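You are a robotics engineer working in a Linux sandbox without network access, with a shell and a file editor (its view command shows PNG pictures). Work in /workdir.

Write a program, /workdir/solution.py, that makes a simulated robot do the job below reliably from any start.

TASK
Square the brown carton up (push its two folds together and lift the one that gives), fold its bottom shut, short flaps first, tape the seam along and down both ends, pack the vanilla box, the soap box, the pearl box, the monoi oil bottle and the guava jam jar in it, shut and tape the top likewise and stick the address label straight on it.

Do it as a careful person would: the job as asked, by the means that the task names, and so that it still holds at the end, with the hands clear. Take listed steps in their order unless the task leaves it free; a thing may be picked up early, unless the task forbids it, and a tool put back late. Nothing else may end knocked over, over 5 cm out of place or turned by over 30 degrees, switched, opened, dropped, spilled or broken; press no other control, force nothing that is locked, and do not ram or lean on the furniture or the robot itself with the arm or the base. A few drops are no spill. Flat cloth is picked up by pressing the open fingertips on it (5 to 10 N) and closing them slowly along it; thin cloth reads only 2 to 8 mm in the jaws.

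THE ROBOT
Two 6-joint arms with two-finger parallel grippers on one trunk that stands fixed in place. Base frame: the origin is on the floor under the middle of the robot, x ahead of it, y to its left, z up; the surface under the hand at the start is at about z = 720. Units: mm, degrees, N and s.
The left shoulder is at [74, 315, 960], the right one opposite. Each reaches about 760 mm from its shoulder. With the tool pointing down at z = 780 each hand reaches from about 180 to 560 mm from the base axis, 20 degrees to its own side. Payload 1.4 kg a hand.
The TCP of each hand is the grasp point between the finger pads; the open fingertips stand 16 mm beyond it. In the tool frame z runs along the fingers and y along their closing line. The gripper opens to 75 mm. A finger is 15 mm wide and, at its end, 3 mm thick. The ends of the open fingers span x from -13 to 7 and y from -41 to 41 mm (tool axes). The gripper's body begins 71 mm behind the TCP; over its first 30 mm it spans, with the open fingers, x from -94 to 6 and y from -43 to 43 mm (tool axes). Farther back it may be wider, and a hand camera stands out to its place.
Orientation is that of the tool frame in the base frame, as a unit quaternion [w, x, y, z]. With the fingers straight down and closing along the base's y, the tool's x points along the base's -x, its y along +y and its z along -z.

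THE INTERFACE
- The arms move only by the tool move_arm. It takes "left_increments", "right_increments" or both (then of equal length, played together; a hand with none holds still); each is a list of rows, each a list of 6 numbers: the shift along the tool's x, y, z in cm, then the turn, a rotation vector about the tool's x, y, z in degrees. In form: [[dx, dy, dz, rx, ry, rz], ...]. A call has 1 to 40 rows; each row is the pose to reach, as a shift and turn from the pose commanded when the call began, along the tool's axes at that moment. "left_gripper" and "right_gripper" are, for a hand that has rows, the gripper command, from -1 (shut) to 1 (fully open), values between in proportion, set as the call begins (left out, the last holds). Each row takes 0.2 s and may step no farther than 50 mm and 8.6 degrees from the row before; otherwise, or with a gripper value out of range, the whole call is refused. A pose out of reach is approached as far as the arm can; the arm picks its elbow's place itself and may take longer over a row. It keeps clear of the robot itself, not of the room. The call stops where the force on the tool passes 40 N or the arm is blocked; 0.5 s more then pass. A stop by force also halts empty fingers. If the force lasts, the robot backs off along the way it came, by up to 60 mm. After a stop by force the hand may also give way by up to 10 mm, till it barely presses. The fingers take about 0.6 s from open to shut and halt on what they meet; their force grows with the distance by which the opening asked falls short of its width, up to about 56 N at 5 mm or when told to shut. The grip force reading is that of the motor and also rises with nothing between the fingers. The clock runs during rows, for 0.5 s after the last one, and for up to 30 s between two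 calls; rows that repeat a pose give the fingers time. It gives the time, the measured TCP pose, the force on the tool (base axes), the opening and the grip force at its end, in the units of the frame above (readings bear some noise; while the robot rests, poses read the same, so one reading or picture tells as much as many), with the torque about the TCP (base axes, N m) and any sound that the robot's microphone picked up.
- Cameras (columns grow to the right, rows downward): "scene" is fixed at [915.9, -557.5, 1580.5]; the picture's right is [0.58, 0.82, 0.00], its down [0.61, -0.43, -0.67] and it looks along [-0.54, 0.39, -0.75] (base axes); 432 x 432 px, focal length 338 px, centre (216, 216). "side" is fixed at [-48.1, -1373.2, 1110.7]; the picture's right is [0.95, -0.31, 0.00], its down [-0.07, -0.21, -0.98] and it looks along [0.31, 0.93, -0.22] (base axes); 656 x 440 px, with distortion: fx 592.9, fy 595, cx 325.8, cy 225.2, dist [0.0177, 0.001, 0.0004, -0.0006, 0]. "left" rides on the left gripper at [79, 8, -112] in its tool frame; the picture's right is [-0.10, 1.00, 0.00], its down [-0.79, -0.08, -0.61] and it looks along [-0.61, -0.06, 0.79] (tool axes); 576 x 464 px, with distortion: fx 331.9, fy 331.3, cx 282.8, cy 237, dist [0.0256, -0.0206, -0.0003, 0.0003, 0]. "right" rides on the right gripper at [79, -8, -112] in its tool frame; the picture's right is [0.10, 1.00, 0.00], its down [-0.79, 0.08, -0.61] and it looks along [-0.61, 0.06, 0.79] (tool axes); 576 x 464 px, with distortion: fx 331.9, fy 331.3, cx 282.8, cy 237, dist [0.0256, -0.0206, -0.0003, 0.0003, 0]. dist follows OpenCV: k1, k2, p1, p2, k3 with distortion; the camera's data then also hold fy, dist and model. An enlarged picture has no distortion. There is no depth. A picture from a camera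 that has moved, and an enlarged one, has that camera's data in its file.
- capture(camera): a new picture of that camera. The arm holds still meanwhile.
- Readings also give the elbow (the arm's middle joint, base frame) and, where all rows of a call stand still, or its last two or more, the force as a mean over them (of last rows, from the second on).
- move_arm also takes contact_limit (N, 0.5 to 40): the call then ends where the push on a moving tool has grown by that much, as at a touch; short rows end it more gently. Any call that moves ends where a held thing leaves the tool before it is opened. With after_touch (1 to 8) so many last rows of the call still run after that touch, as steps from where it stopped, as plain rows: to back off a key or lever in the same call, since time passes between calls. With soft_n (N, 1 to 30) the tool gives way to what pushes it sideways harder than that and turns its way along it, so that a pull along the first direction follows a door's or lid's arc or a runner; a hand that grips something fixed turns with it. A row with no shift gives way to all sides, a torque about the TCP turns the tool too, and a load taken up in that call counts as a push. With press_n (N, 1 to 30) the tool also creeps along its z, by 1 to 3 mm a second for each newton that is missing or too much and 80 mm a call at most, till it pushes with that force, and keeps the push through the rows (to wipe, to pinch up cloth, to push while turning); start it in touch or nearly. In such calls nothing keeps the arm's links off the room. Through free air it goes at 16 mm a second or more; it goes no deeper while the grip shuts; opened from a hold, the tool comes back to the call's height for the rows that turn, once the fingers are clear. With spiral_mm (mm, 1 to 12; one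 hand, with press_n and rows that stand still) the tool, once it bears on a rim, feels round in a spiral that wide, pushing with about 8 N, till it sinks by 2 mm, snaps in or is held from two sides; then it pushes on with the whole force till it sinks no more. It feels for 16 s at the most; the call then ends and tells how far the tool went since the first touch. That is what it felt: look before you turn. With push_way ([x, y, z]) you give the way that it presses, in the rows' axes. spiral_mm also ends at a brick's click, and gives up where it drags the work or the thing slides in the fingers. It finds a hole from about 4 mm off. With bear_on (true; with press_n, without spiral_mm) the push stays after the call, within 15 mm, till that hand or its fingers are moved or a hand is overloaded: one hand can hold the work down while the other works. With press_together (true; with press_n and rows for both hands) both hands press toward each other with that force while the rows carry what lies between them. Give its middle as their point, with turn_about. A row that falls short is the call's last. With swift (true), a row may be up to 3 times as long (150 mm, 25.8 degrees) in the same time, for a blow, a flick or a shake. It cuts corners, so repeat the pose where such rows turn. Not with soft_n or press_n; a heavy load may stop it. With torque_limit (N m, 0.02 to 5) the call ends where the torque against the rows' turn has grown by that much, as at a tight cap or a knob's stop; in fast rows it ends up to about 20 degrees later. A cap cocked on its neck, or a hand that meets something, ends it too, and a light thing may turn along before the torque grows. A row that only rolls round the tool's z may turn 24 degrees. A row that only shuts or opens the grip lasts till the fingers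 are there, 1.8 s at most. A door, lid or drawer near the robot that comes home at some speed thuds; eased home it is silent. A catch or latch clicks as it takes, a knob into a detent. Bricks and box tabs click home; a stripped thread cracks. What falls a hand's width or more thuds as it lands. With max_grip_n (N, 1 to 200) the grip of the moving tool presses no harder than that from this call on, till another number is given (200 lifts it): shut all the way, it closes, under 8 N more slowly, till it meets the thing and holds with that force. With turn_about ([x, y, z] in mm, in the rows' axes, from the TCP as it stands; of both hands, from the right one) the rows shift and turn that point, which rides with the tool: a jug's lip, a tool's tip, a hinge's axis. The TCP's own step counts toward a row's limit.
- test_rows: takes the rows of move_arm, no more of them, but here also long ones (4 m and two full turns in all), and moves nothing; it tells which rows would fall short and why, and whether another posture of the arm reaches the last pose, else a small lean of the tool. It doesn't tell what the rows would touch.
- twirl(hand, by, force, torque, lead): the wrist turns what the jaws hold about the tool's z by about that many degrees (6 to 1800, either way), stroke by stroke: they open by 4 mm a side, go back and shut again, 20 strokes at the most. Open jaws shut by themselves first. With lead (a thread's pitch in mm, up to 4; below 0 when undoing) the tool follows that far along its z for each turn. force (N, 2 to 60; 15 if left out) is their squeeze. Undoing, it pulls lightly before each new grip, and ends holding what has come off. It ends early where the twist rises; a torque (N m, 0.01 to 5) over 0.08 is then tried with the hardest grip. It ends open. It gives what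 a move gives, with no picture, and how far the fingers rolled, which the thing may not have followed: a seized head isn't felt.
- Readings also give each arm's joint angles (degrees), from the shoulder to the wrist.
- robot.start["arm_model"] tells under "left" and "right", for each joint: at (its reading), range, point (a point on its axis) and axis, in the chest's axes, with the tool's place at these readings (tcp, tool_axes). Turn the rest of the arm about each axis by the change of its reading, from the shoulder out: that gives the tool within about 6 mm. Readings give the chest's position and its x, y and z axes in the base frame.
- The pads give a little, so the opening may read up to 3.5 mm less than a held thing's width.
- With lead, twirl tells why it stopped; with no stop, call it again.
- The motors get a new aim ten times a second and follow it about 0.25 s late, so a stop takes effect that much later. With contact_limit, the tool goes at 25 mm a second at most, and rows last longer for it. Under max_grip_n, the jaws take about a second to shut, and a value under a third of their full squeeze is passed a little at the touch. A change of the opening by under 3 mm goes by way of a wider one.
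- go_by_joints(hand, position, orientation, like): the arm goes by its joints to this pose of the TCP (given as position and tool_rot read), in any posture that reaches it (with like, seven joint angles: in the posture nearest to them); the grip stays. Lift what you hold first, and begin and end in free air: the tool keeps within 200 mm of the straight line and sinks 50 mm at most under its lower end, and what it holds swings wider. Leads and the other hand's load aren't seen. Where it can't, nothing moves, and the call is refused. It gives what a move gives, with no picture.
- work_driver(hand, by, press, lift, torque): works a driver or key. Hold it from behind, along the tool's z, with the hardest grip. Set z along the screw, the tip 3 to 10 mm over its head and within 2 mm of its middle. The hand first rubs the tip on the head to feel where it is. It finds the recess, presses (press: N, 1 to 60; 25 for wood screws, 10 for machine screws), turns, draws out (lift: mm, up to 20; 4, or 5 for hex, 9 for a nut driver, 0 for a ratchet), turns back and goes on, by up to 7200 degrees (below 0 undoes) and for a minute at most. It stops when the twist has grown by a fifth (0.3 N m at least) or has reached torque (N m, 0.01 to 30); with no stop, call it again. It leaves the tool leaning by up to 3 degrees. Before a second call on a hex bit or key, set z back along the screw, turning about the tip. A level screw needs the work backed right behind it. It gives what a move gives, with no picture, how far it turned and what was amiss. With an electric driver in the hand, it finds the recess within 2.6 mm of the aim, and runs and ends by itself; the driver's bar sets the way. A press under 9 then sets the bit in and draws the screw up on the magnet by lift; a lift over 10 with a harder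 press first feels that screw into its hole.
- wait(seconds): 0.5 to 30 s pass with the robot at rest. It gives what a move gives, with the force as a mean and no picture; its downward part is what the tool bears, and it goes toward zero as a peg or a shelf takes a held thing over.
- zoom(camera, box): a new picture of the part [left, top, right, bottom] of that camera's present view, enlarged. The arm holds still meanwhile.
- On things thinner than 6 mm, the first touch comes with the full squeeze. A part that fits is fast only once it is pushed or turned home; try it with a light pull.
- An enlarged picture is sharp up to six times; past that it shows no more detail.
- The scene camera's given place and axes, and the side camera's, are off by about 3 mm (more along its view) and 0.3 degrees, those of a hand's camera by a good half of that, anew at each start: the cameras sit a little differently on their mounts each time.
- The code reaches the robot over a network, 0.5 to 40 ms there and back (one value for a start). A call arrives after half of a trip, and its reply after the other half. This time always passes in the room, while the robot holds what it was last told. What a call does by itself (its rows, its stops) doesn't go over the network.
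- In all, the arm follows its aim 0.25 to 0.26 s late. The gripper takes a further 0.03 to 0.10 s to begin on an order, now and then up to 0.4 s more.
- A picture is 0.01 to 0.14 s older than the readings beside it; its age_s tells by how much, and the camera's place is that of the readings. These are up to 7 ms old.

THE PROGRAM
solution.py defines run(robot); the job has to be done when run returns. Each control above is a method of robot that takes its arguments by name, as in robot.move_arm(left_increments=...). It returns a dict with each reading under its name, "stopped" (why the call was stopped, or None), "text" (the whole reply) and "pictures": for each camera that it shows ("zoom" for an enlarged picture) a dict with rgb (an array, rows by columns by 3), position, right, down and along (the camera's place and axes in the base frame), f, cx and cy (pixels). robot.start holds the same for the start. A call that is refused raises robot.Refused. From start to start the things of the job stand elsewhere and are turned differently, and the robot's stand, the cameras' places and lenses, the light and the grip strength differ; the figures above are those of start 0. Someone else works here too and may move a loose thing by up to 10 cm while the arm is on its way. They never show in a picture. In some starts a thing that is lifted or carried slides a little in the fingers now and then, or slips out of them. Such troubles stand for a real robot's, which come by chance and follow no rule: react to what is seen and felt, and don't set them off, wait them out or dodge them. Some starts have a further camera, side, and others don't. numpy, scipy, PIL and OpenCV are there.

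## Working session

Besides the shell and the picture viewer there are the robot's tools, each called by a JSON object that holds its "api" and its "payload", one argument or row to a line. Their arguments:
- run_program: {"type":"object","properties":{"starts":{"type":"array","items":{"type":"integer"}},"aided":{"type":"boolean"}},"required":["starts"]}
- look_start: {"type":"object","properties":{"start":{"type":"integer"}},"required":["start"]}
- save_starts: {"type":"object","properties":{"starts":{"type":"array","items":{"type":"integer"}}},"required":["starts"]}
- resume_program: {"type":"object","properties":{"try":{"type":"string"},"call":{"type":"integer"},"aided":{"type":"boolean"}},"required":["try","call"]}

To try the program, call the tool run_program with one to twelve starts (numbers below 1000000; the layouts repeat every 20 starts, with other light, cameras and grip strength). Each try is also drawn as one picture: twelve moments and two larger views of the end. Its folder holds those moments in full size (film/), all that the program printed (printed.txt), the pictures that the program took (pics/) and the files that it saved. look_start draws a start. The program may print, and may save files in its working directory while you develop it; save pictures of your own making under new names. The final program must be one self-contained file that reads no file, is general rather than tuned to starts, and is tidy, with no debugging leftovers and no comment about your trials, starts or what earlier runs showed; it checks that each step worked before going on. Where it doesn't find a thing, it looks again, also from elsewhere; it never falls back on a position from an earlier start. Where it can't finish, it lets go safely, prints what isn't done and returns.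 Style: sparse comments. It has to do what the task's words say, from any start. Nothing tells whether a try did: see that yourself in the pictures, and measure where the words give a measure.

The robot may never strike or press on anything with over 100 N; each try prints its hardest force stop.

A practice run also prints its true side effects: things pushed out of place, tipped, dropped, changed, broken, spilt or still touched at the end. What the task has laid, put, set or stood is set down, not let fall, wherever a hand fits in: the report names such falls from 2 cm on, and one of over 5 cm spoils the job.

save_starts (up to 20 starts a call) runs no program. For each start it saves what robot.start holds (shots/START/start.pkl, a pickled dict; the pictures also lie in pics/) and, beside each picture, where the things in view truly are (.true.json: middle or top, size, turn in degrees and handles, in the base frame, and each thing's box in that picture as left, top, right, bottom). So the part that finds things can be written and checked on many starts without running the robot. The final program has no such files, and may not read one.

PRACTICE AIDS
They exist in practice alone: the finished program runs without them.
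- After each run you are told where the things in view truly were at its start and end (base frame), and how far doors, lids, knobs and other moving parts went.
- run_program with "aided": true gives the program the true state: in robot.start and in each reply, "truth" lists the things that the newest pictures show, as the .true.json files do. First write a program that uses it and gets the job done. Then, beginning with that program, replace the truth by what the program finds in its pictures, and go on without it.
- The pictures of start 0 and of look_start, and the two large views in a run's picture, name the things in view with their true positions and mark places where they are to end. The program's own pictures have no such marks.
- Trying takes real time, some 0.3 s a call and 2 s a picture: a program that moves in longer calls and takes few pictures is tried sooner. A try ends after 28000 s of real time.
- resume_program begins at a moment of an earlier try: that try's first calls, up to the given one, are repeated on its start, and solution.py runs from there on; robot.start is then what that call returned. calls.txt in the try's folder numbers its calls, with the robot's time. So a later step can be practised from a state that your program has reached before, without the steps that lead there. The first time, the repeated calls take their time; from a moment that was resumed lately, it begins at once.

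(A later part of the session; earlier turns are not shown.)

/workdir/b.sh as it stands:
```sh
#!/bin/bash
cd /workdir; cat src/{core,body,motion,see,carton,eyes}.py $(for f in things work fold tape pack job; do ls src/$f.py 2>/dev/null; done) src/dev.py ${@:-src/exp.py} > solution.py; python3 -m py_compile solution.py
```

```bash
cd /workdir; cut -c1-200 runs/081_start119/log.txt | grep -v "^m.*\(travel\|home\|settle\)" | head -190
```

```text
13:09:08
== 5 <function a1 at 0x7ff97ce16d40>
  choose to_taping/bring ['429', '-140', '0'] 18
  choose plan/plan_flaps ['0', '0', '0'] 73
  choose plan/plan_flaps ['0', '0', '0'] 85
  SAW v49 92 legs [ 430.8 -134.3   -0.3] w92 1,89,2,90 -2,0,0,0 off 2 
m154 t262 crease_long/come_to_flaps l e0,1,1 F0,-1,1 r e-1,0,-2 F2,-1,0  
m157 t265 crease_long/come_to_flaps l e1,0,0 F-3,3,-2 r e-1,0,-2 F3,0,1  
m158 t266 crease_long/fold_long l e-4,-8,1 F-4,7,-2 r e-3,6,0 F2,-5,0  brow=433,-47,862,-180,90 bbf=5 fbf=13
m159 t267 crease_long/fold_long l e-3,-5,2 F-3,7,0 r e-3,6,0 F2,-5,1  fbf=15
m160 t268 crease_long/fold_long l e0,0,-1 F-2,8,1 r e-3,5,0 F1,-5,0  fbf=22
m161 t269 crease_long/fold_long l e-1,3,-1 F-2,7,2 r e-3,5,0 F-1,-5,0  fbf=34
m162 t269 crease_long/fold_long l e-1,1,-1 F-1,6,4 r e-2,5,0 F0,-3,0  fbf=49
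m163 t271 crease_long/fold_long l e0,1,-2 F0,3,6 r e-2,5,0 F-1,-2,0  fbf=69
m164 t272 crease_long/fold_long l e0,0,-3 F1,1,7 r e-2,3,-1 F1,-1,0  bbf=2 fbf=90
m165 t273 a1/crease_long l e0,2,-5 F0,1,13 L91 r e0,-2,-2 F2,-1,0  rbf=90
m166 t274 crease_long/fold_long l e-1,1,-5 F0,4,15 L92 r e-2,4,0 F1,-6,1  bbf=14
m167 t275 crease_long/fold_long l e-1,1,-5 F0,5,15 L92 r e-2,3,0 F2,-5,2  bbf=22
m168 t276 crease_long/fold_long l e-1,1,-5 F-1,5,15 L92 r e-3,1,0 F1,-5,3  bbf=32
m169 t277 crease_long/fold_long l e-1,1,-5 F0,2,15 L92 r e-3,1,-1 F0,-4,5  bbf=45
m170 t278 crease_long/fold_long l e-1,2,-5 F0,4,13 L92 r e-3,2,-2 F0,-3,5  bbf=59
m171 t279 crease_long/fold_long l e-1,2,-5 F-2,2,14 L92 r e-3,-1,-5 F0,-2,5  bbf=76
m172 t280 crease_long/fold_long l e0,2,-5 F-1,1,14 L91 r e-3,-1,-3 F-1,-1,7  bbf=90
m174 t304 a1/crease_long l e1,-1,-4 F3,-3,2 r e0,2,0 F0,0,0  bbf=53 fbf=53
== ck06 call 174 t304 cpu 2 13:10:56
== 6 <function a2 at 0x7ff97ce16de0>
  choose approach/plan ['431', '-104', '-8'] 20
  SAW v52 89 legs [ 431.4 -135.3    0.4] w92 52,89,52,90 3,-3,3,-3 off 6 
m180 t311 turn_carton/follow l e0,0,2 F0,2,1 r e-2,0,1 F-2,0,0  
m183 t314 turn_carton/follow l e0,1,0 F-3,2,0 r e1,-1,-3 F2,-1,-1  brow=434,-48,861,180,90
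m184 t315 turn_carton/follow l e-1,-1,1 F-2,7,0 r e0,0,-3 F2,-7,0  
m185 t316 turn_carton/follow l e-1,0,-4 F-2,6,-1 r e1,1,-3 F-1,-7,-2  brow=434,-48,875,-179,88
m186 t317 <genexpr>/follow l e-2,-2,1 F-3,6,-1 r e2,-1,-3 F3,-7,0  brow=436,-44,882,179,90
m187 t318 <genexpr>/follow l e-2,-3,4 F-2,7,0 r e2,-1,-4 F4,-8,-3  brow=438,-39,883,178,91
m188 t318 <genexpr>/follow l e-2,-3,2 F-3,7,0 r e2,-1,-3 F1,-7,-1  brow=441,-35,880,176,90
m189 t319 <genexpr>/follow l e-2,-2,2 F-1,5,0 r e2,-1,-2 F2,-7,-1  brow=443,-29,880,174,89
m190 t320 <genexpr>/follow l e-1,-2,3 F-2,7,-1 r e2,0,-2 F1,-7,-1  brow=446,-24,880,173,89
m191 t320 <genexpr>/follow l e-2,-2,3 F-2,6,0 r e2,-1,-2 F2,-6,-1  brow=447,-20,879,171,89
m192 t321 <genexpr>/follow l e-1,-2,1 F-3,8,-1 r e2,-1,-2 F-1,-7,-1  
m193 t323 turn_carton/follow l e-2,-2,3 F1,5,2 r e1,-1,-3 F-1,-7,0  brow=447,-19,861,171,89
m194 t324 turn_carton/follow l e-1,0,-6 F2,-1,0 r e2,0,0 F-2,2,0  
m195 t324 turn_carton/follow l e0,0,-4 F0,-1,-2 r e1,0,-1 F0,1,-1  
  SAW v53 84 legs [ 430.1 -103.8   -9.1] w92 50,89,53,90 -1,0,0,-2 off 2 
== ck07 call 196 t324 cpu 1 13:11:45
== 7 <function a3 at 0x7ff97ce16e80>
  choose approach/plan ['429', '-140', '0'] 10
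  SAW v56 92 legs [ 430.2 -104.1   -9.1] w92 52,89,52,90 4,-2,4,-2 off 0 
m202 t329 turn_carton/follow l e0,1,2 F0,0,1 r e-1,-1,0 F0,-1,1  
m204 t331 turn_carton/follow l e-1,1,-2 F-3,2,-1 r e-2,-1,-2 F1,-2,-1  
m205 t332 turn_carton/follow l e-2,0,-1 F-2,7,0 r e-2,0,-1 F0,-6,1  
m206 t333 turn_carton/follow l e-1,0,-7 F2,6,-1 r e-1,1,0 F0,-7,-1  brow=447,-19,873,171,87
m207 t334 <genexpr>/follow l e2,0,-4 F4,5,-1 r e-1,2,1 F-3,-4,-1  brow=448,-23,879,172,89
m208 t334 <genexpr>/follow l e0,0,-6 F4,4,-1 r e-1,2,0 F-2,-4,-1  brow=443,-29,878,174,89
m209 t335 <genexpr>/follow l e0,0,-5 F4,6,-2 r e-1,2,0 F-3,-4,0  brow=440,-35,880,176,90
m210 t336 <genexpr>/follow l e-1,0,-4 F2,6,-1 r e-1,2,1 F0,-6,0  brow=438,-41,880,177,90
m211 t337 <genexpr>/follow l e0,0,-6 F3,5,-1 r e-2,2,1 F-4,-4,-1  brow=435,-47,878,179,89
m212 t338 <genexpr>/follow l e0,-1,-3 F2,4,-1 r e-2,1,1 F-3,-3,-1  brow=433,-53,881,-180,90
m213 t338 <genexpr>/follow l e0,-1,-4 F2,4,0 r e-1,1,1 F0,-4,0  
m214 t340 turn_carton/follow l e-2,0,-1 F1,6,2 r e-1,1,1 F0,-5,1  brow=432,-52,865,-179,91
m215 t341 turn_carton/follow l e-2,0,-5 F3,-2,-1 r e0,0,0 F-3,3,0  brow=431,-52,861,-179,90
m216 t342 turn_carton/follow l e-1,-1,-3 F2,-1,0 r e0,1,2 F-2,1,0  
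  SAW v57 87 legs [ 430.3 -138.9    0.6] w92 51,89,53,90 0,0,0,0 off 2 
== ck08 call 217 t342 cpu 2 13:12:32
== 8 <function a4 at 0x7ff97ce16f20>
  choose to_taping/plan_slant ['34'] 16
  choose plan_pin/plan_beside ['-70', '46'] 2
  choose take_gun/plan_slant ['34'] 16
  find tape gun [ 600.9 -306.6   -2.7] 0.53 v[58]
m220 t345 take_gun/pick r e0,-1,1 F-4,0,1  
m221 t346 take_gun/pick r e-1,-1,1 F-1,0,2  
  grip right 21.8
m225 t351 take_gun/pick r e-3,1,-6 F1,0,-5 w21  blue=599,-305,788,-3,0
m226 t352 take_gun/pick r e-4,0,-6 F2,1,-5 w21  blue=598,-305,848,-3,0
  choose approach/plan [(-15, 15)] 24
  SAW v60 96/93 legs [ 429.2 -140.1    0.8] w92 53,89,51,90 5,-1,0,-3 off 2 
  GUN v61 True T[139,-6,70 b-7] R[140,-6,71]
  choose plan_straddle/plan_beside ['0', '55'] 21
m232 t366 tape/roll r e-2,0,4 F-1,1,-4 w21 T[153,0,27 b-8] R[153,1,28] 
m234 t368 tape/shut_long l e0,1,3 F-2,6,-2 T[153,-3,21 b-7] R[151,-2,23] 
m237 t371 tape/shut_long l e1,-1,-2 F1,-3,1 T[153,-2,21 b-7] R[151,-1,22] 
m238 t372 tape/shut_long l e-3,2,-6 F1,-2,5 T[153,-2,21 b-7] R[151,-1,22] bbf=68 fbf=66
m239 t373 tape/shut_long l e-6,5,-8 F0,0,8 T[153,-2,21 b-7] R[151,-1,22] bbf=85 fbf=82
m240 t374 tape/shut_long l e-2,0,-4 F0,-2,12 L89 T[153,-2,21 b-7] R[151,-1,22] bbf=90 fbf=90
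m241 t377 tape/roll l e-2,0,-4 F0,0,14 L89 r e3,0,-11 F3,0,-4 w21 T[139,3,-53 b-8] R[138,-1,-53] 
  ! 378.2 ['heard: rip']
m242 t378 tape/roll l e5,3,-4 F-2,2,11 L82 r e-2,3,-9 F5,0,-5 w21 T[140,3,-51 b-8] R[124,3,-51] brow=422,-51,861,-179,90
  ! 380.0 ['heard: rip']
m243 t380 tape/roll l e6,3,-4 F0,0,13 L82 r e1,1,-11 F7,-1,-4 w21 T[139,2,-14 b-8] R[125,2,-14] 
m244 t382 tape/roll l e2,2,-5 F0,0,14 L90 r e2,0,-6 F5,0,-2 w21 T[122,-2,13 b-1] R[111,1,12] 
m245 t383 tape/roll l e2,2,-5 F1,0,13 L90 r e1,0,0 F3,-2,-2 w21 T[123,0,12 b-1] R[112,2,11] 
  ! 384.4 ['heard: rip']
m246 t384 tape/roll l e2,2,-5 F2,0,13 L90 r e1,-1,-3 F1,0,6 w21 T[122,0,12 b-1] R[110,0,8] 
  ! 385.6 ['heard: rip']
m247 t385 tape/roll l e4,2,-5 F0,0,13 L87 r e2,1,-4 F1,1,4 w21 T[87,-1,11 b0] R[75,-1,7] 
m248 t387 seal/tape l e-1,-1,-1 F-1,-1,0 T[88,-1,12 b0] R[75,-1,8] 
  ! 395.3 ['heard: rip, rip, rip, rip']
m250 t395 tape/roll r e1,0,-2 F2,1,6 w21 T[-55,1,12 b-1] R[-65,-2,8] 
  choose plan_pin/plan_beside ['-70', '46'] 2
  ! 399.3 ['heard: rip']
m252 t400 seal/tape l e-2,-1,2 F1,0,2 T[-55,1,12 b-1] R[-65,-2,8] 
  ! 402.8 ['heard: rip']
m253 t402 tape/roll l e-4,2,-5 F0,1,11 L90 r e3,-1,-3 F1,1,3 w21 T[-85,-2,13 b0] R[-96,-4,9] 
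  ! 404.0 ['heard: rip']
m254 t404 tape/roll l e-4,2,-5 F-1,0,12 L90 r e3,-1,-3 F1,0,3 w21 T[-102,-3,13 b0] R[-113,-4,9] 
m255 t404 tape/roll l e-4,2,-5 F0,1,11 L90 r e2,-1,-3 F-1,1,2 w21 T[-102,-3,13 b0] R[-113,-4,8] 
m256 t407 tape/roll l e-4,2,-5 F0,0,12 L90 r e-1,1,4 F1,-1,-4 w21 T[-134,-1,-6 b-1] R[-145,2,-11] 
m257 t408 tape/roll l e-4,1,-5 F0,0,13 L90 r e-2,1,0 F-1,-2,-4 w21 T[-134,-1,-16 b-1] R[-145,3,-20] 
  ! 410.0 ['heard: rip']
m258 t410 tape/roll l e-16,-5,-5 F1,1,10 L86 r e4,0,0 F-4,0,-3 w21 T[-131,8,-12 b0] R[-133,-2,-15] brow=426,-57,861,-176,90
  ! 411.7 ['heard: rip']
m259 t411 tape/roll l e-17,-5,-5 F-1,1,11 L86 r e2,0,2 F-4,-2,-3 w21 T[-133,10,-46 b-1] R[-134,-1,-48] 
m260 t412 tape/roll l e-17,-5,-5 F-1,1,10 L86 r e3,-1,3 F-4,-2,-3 w21 T[-134,10,-43 b0] R[-129,-3,-45] brow=430,-58,861,-175,90
  ! 415.0 ['heard: snap']
m261 t415 tape/roll l e-17,-5,-5 F-2,1,11 L86 r e5,-1,1 F-5,-1,-4 w21 T[-138,9,-47 b0] R[-130,-3,-48] brow=433,-56,861,-175,90
m262 t418 tape/roll l e-10,-2,-5 F-1,1,11 L89 r e2,0,-1 F0,0,-5 w21 T[-173,13,37 b-1] R[-167,0,35] 
m263 t419 a4/seal l e-2,-2,0 F-3,3,-1 T[-172,12,37 b-1] R[-167,-1,35] 
m265 t429 return_gun/put r e-1,-2,2 F-1,0,-3 w21  blue=593,-307,766,-3,2
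m268 t432 put/lower r e1,-2,4 F-2,-1,5 w21  blue=597,-307,749,-3,1
m270 t435 return_gun/put r e-1,-1,-5 F2,0,-1  
  SAW v62 98 legs [ 435.5 -141.5    4.3] w92 90,90,90,90 -1,0,0,-1 off 8 
== ck09 call 276 t445 cpu 2 13:17:01
== 9 <function a2 at 0x7ff97ce16de0>
  choose approach/plan ['435', '-117', '-4'] 30
  SAW v67 92 legs [ 437.9 -144.6    7.1] w93 87,90,87,90 6,-2,4,-5 off 6 
m282 t454 turn_carton/follow l e1,0,2 F3,0,0 r e-3,-1,-3 F-4,1,1  
m285 t456 turn_carton/follow l e0,1,0 F-3,2,2 r e1,-1,-1 F1,-1,0  
m286 t457 turn_carton/follow l e-1,0,1 F-2,7,0 r e0,0,0 F3,-7,0  
m287 t458 turn_carton/follow l e-2,0,-6 F-2,5,-4 r e0,2,1 F1,-5,-2  brow=430,-58,872,-174,87
m288 t459 <genexpr>/follow l e-4,-2,-3 F-2,5,-1 r e2,0,1 F4,-7,0  brow=432,-53,878,-175,89
m289 t460 <genexpr>/follow l e-5,-3,1 F-3,6,0 r e2,0,0 F3,-7,-1  brow=434,-49,882,-177,91
m290 t461 <genexpr>/follow l e-5,-2,0 F-5,7,-1 r e3,0,1 F3,-8,0  brow=438,-44,880,-179,90
m291 t461 <genexpr>/follow l e-5,-3,0 F-2,6,0 r e2,-1,0 F2,-7,-1  brow=440,-40,879,179,90
m292 t462 <genexpr>/follow l e-5,-2,0 F-3,6,0 r e3,-1,1 F3,-8,-1  brow=443,-35,879,177,90
m293 t463 <genexpr>/follow l e-6,-2,0 F-4,7,-1 r e3,-1,1 F3,-7,-3  brow=445,-31,879,175,89
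m294 t464 <genexpr>/follow l e-5,-2,-1 F-2,6,0 r e2,0,0 F0,-6,0  
m295 t465 turn_carton/follow l e-5,-2,1 F-1,6,2 r e3,-1,2 F1,-6,1  brow=446,-31,861,174,89
m296 t466 turn_carton/follow l e-4,1,-7 F3,-1,0 r e2,0,2 F-3,1,0  ftf=2
m297 t467 turn_carton/follow l e-2,-1,-6 F0,0,-2 r e2,1,1 F-1,2,-2  
  SAW v68 81 legs [ 434.6 -116.3   -5.7] w92 90,90,90,90 -1,0,0,0 off 4 
== ck10 call 298 t467 cpu 1 13:18:00
== 10 <function a3 at 0x7ff97ce16e80>
  choose approach/plan ['429', '-140', '0'] 10
  SAW v71 89 legs [ 435.  -117.1   -5.3] w92 88,90,89,90 4,-1,5,-2 off 1 
m304 t471 turn_carton/follow l e0,0,2 F-2,1,1 r e0,-1,1 F0,-1,1  
m306 t473 turn_carton/follow l e0,1,0 F-2,2,1 r e0,-1,-1 F2,-2,0  
m307 t474 turn_carton/follow l e0,-1,0 F-1,7,1 r e0,0,-1 F0,-7,0  
m308 t475 turn_carton/follow l e-2,0,-6 F-3,6,-1 r e-1,0,-2 F-1,-6,-2  brow=444,-31,873,175,88
m309 t476 <genexpr>/follow l e1,0,-5 F2,5,-2 r e-1,2,3 F-4,-4,0  brow=446,-34,876,175,87
m310 t477 <genexpr>/follow l e0,0,-5 F4,4,-1 r e-1,2,1 F-2,-3,-1  brow=442,-37,877,176,88
m311 t477 <genexpr>/follow l e0,0,-5 F3,4,-1 r e-1,2,1 F-3,-3,0  brow=439,-41,878,177,89
m312 t478 <genexpr>/follow l e-1,0,-5 F3,4,-2 r e-1,2,1 F-2,-4,0  brow=436,-45,878,178,89
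m313 t479 <genexpr>/follow l e-1,0,-5 F2,6,-1 r e0,2,1 F-3,-4,-1  brow=434,-49,879,179,89
m314 t480 <genexpr>/follow l e-1,0,-4 F4,4,-1 r e-1,2,2 F-2,-4,1  brow=431,-53,878,180,89
m315 t481 <genexpr>/follow l e-1,-1,-3 F3,4,0 r e1,1,2 F0,-5,0  brow=432,-53,878,-180,90
m316 t482 turn_carton/follow l e-2,0,-1 F0,7,1 r e-1,2,2 F2,-6,1  brow=431,-52,862,180,90
m317 t483 turn_carton/follow l e-2,0,-5 F3,-2,-1 r e0,0,0 F-1,1,0  
m318 t484 turn_carton/follow l e-1,0,-3 F0,0,0 r e0,1,1 F-3,2,0  
  SAW v72 80 legs [ 427.4 -138.5   -0.3] w92 90,90,90,90 0,0,0,0 off 2 
== ck11 call 319 t484 cpu 2 13:18:51
== 11 <function a4 at 0x7ff97ce16f20>
  choose to_taping/plan_slant ['34'] 16
  choose plan_pin/plan_beside ['-70', '46'] 2
  choose take_gun/plan_slant ['34'] 16
  find tape gun [ 601.9 -307.4   -1.9] 0.52 v[73]
m322 t488 take_gun/pick r e0,1,2 F-2,1,1  
m324 t490 take_gun/pick r e0,-1,-1 F0,0,1  
  grip right 21.9
m326 t493 take_gun/pick r e-1,-1,-7 F0,0,-6 w21  blue=595,-306,784,-2,1
m327 t494 take_gun/pick r e0,0,-5 F0,0,-6 w21  blue=596,-306,845,-2,1
  choose approach/plan [(-15, 15)] 31
  SAW v75 94/98 legs [ 426.6 -140.6   -0.4] w92 87,90,87,90 1,0,0,-1 off 2 
  GUN v76 True T[141,-6,70 b-7] R[143,-6,70]
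  choose plan_straddle/plan_beside ['0', '55'] 21
m333 t506 tape/roll r e-1,0,2 F3,-2,-2 w21 T[151,0,26 b-8] R[151,0,26] 
m336 t509 tape/shut_long l e0,0,3 F-1,5,-2 T[149,2,25 b-8] R[149,1,24] 
m339 t512 tape/shut_long l e0,1,-4 F2,-5,1 T[149,2,25 b-8] R[150,2,25] 
m340 t513 tape/shut_long l e0,1,-3 F1,-3,0 T[149,2,25 b-8] R[150,2,25] 
m341 t514 tape/shut_long l e0,1,-2 F-1,0,2 T[149,2,25 b-8] R[150,2,25] 
m342 t516 tape/shut_long l e-3,2,-4 F0,0,14 L90 T[149,2,25 b-8] R[150,2,25] 
m343 t518 tape/roll l e-3,2,-4 F0,-1,14 L90 r e2,1,-3 F5,-1,-4 w21 T[138,5,-44 b-8] R[140,2,-44] 
  ! 519.6 ['heard: rip']
m344 t519 tape/roll l e5,4,-4 F0,1,11 L83 r e-2,3,0 F5,0,-5 w21 T[138,4,-41 b-8] R[133,5,-42] 
  ! 521.2 ['heard: rip']
m345 t521 tape/roll l e5,4,-4 F-1,1,12 L83 r e0,1,-2 F7,-1,-4 w21 T[138,2,-12 b-8] R[132,2,-13] 
m346 t523 tape/roll l e2,3,-4 F1,0,13 L91 r e-1,0,1 F3,0,-4 w21 T[115,3,22 b-2] R[112,2,20] 
m347 t524 tape/roll l e1,3,-4 F0,0,13 L91 r e-2,1,1 F2,-1,-4 w21 T[109,2,14 b-1] R[108,2,12] 
  ! 525.9 ['heard: rip']
m348 t525 tape/roll l e1,3,-4 F1,0,11 L91 r e-2,0,-2 F1,-1,5 w21 T[109,2,13 b-1] R[107,0,8] 
  ! 527.0 ['heard: rip']
m349 t527 tape/roll l e2,3,-4 F0,0,13 L88 r e-3,1,-3 F0,0,2 w21 T[69,1,12 b0] R[66,-2,8] 
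```

```bash
cd /workdir && tail -32 runs/081_start119/log.txt | cut -c1-170; ./b.sh; tail -4 solution.py
```

```text
m351 t532 home/travel l e0,-1,0 F2,0,0 T[67,1,12 b0] R[65,-2,8] 
  ! 536.7 ['heard: rip, rip, rip']
m352 t536 tape/roll r e-3,-1,-2 F1,0,3 w21 T[-70,2,13 b-1] R[-72,-3,8] 
  choose plan_pin/plan_beside ['-70', '46'] 2
m353 t540 tape/travel l e-1,0,4 F-2,1,0 T[-70,2,13 b-1] R[-72,-2,8] 
m354 t542 seal/tape l e-3,-2,2 F-3,3,1 T[-70,2,13 b-1] R[-72,-2,8] 
  ! 544.3 ['heard: rip']
m355 t544 tape/roll l e-4,2,-4 F0,0,12 L90 r e0,-1,-2 F3,-1,2 w21 T[-100,-1,12 b0] R[-102,-4,8] 
m356 t545 tape/roll l e-4,2,-4 F-1,0,12 L90 r e-1,-1,-2 F2,0,2 w21 T[-110,-1,12 b0] R[-112,-5,8] 
m357 t546 tape/roll l e-4,2,-5 F-1,0,13 L90 r e-1,-1,-2 F2,-1,2 w21 T[-110,-1,12 b0] R[-112,-5,8] 
m358 t549 tape/roll l e-4,2,-4 F0,0,11 L90 r e-3,1,6 F1,-2,-3 w21 T[-142,2,-2 b-1] R[-146,2,-7] 
m359 t550 tape/roll l e-4,1,-4 F0,0,12 L90 r e-2,1,4 F-2,0,-3 w21 T[-135,1,-5 b-1] R[-138,2,-10] 
  ! 551.4 ['heard: rip']
m360 t551 tape/roll l e-16,-5,-5 F-1,1,9 L86 r e2,0,4 F-4,0,-4 w21 T[-135,7,-4 b0] R[-129,-1,-7] brow=430,-56,861,-178,90
  ! 553.2 ['heard: rip']
m361 t553 tape/roll l e-16,-5,-5 F-1,1,10 L86 r e2,-1,6 F-4,-2,-2 w21 T[-133,9,-37 b0] R[-128,-4,-40] 
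m362 t554 tape/roll l e-16,-5,-5 F-1,0,9 L86 r e3,-1,5 F-4,-1,-2 w21 T[-133,9,-37 b0] R[-127,-4,-39] 
  ! 556.5 ['heard: rip, snap']
m363 t556 tape/roll l e-16,-5,-5 F0,1,9 L86 r e4,0,6 F-5,0,-4 w21 T[-137,9,-39 b0] R[-126,-2,-40] brow=435,-57,861,-177,90
m364 t559 tape/roll l e-9,-3,-5 F-2,0,12 L90 r e-2,0,4 F-1,0,-5 w21 T[-176,14,45 b-1] R[-167,1,42] 
m365 t561 a4/seal l e-1,-1,5 F-1,-1,1 T[-174,13,45 b-1] R[-167,1,42] 
m367 t570 arrive/travel r e-1,3,3 F-5,0,-4 w21  blue=593,-303,848,-3,2
m368 t572 return_gun/put r e-1,1,3 F0,1,-3 w21  blue=592,-304,766,-3,2
m369 t572 lower/settle r e2,-1,0 F-5,1,-3 w21  blue=596,-306,765,-4,2
m370 t573 lower/settle r e0,1,-2 F4,0,-4 w21  blue=594,-303,763,-2,2
m371 t575 put/lower r e2,0,4 F-4,0,6 w21  blue=596,-304,749,-2,0
m373 t578 return_gun/put r e-1,1,-6 F4,0,-2  
m374 t581 home/travel r e0,6,-5 F1,-1,0  
m375 t585 home/travel l e1,1,0 F3,1,2  
  SAW v77 97 legs [ 434.8 -142.3    2.7] w92 90,90,90,90 3,-3,0,-1 off 9 
m377 t588 arrive/travel r e0,1,-1 F1,0,1  
== ck12 call 379 t588 cpu 2 13:23:27
hook(Taper, 'see_gun', lambda g, r, a, k: log('  GUN v%d %s' % (NOW['shot'], r), roller_true(g)))
def run(robot):
    log(time.strftime('%H:%M:%S'))
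    g=play(Packer,robot,STEPS)
```

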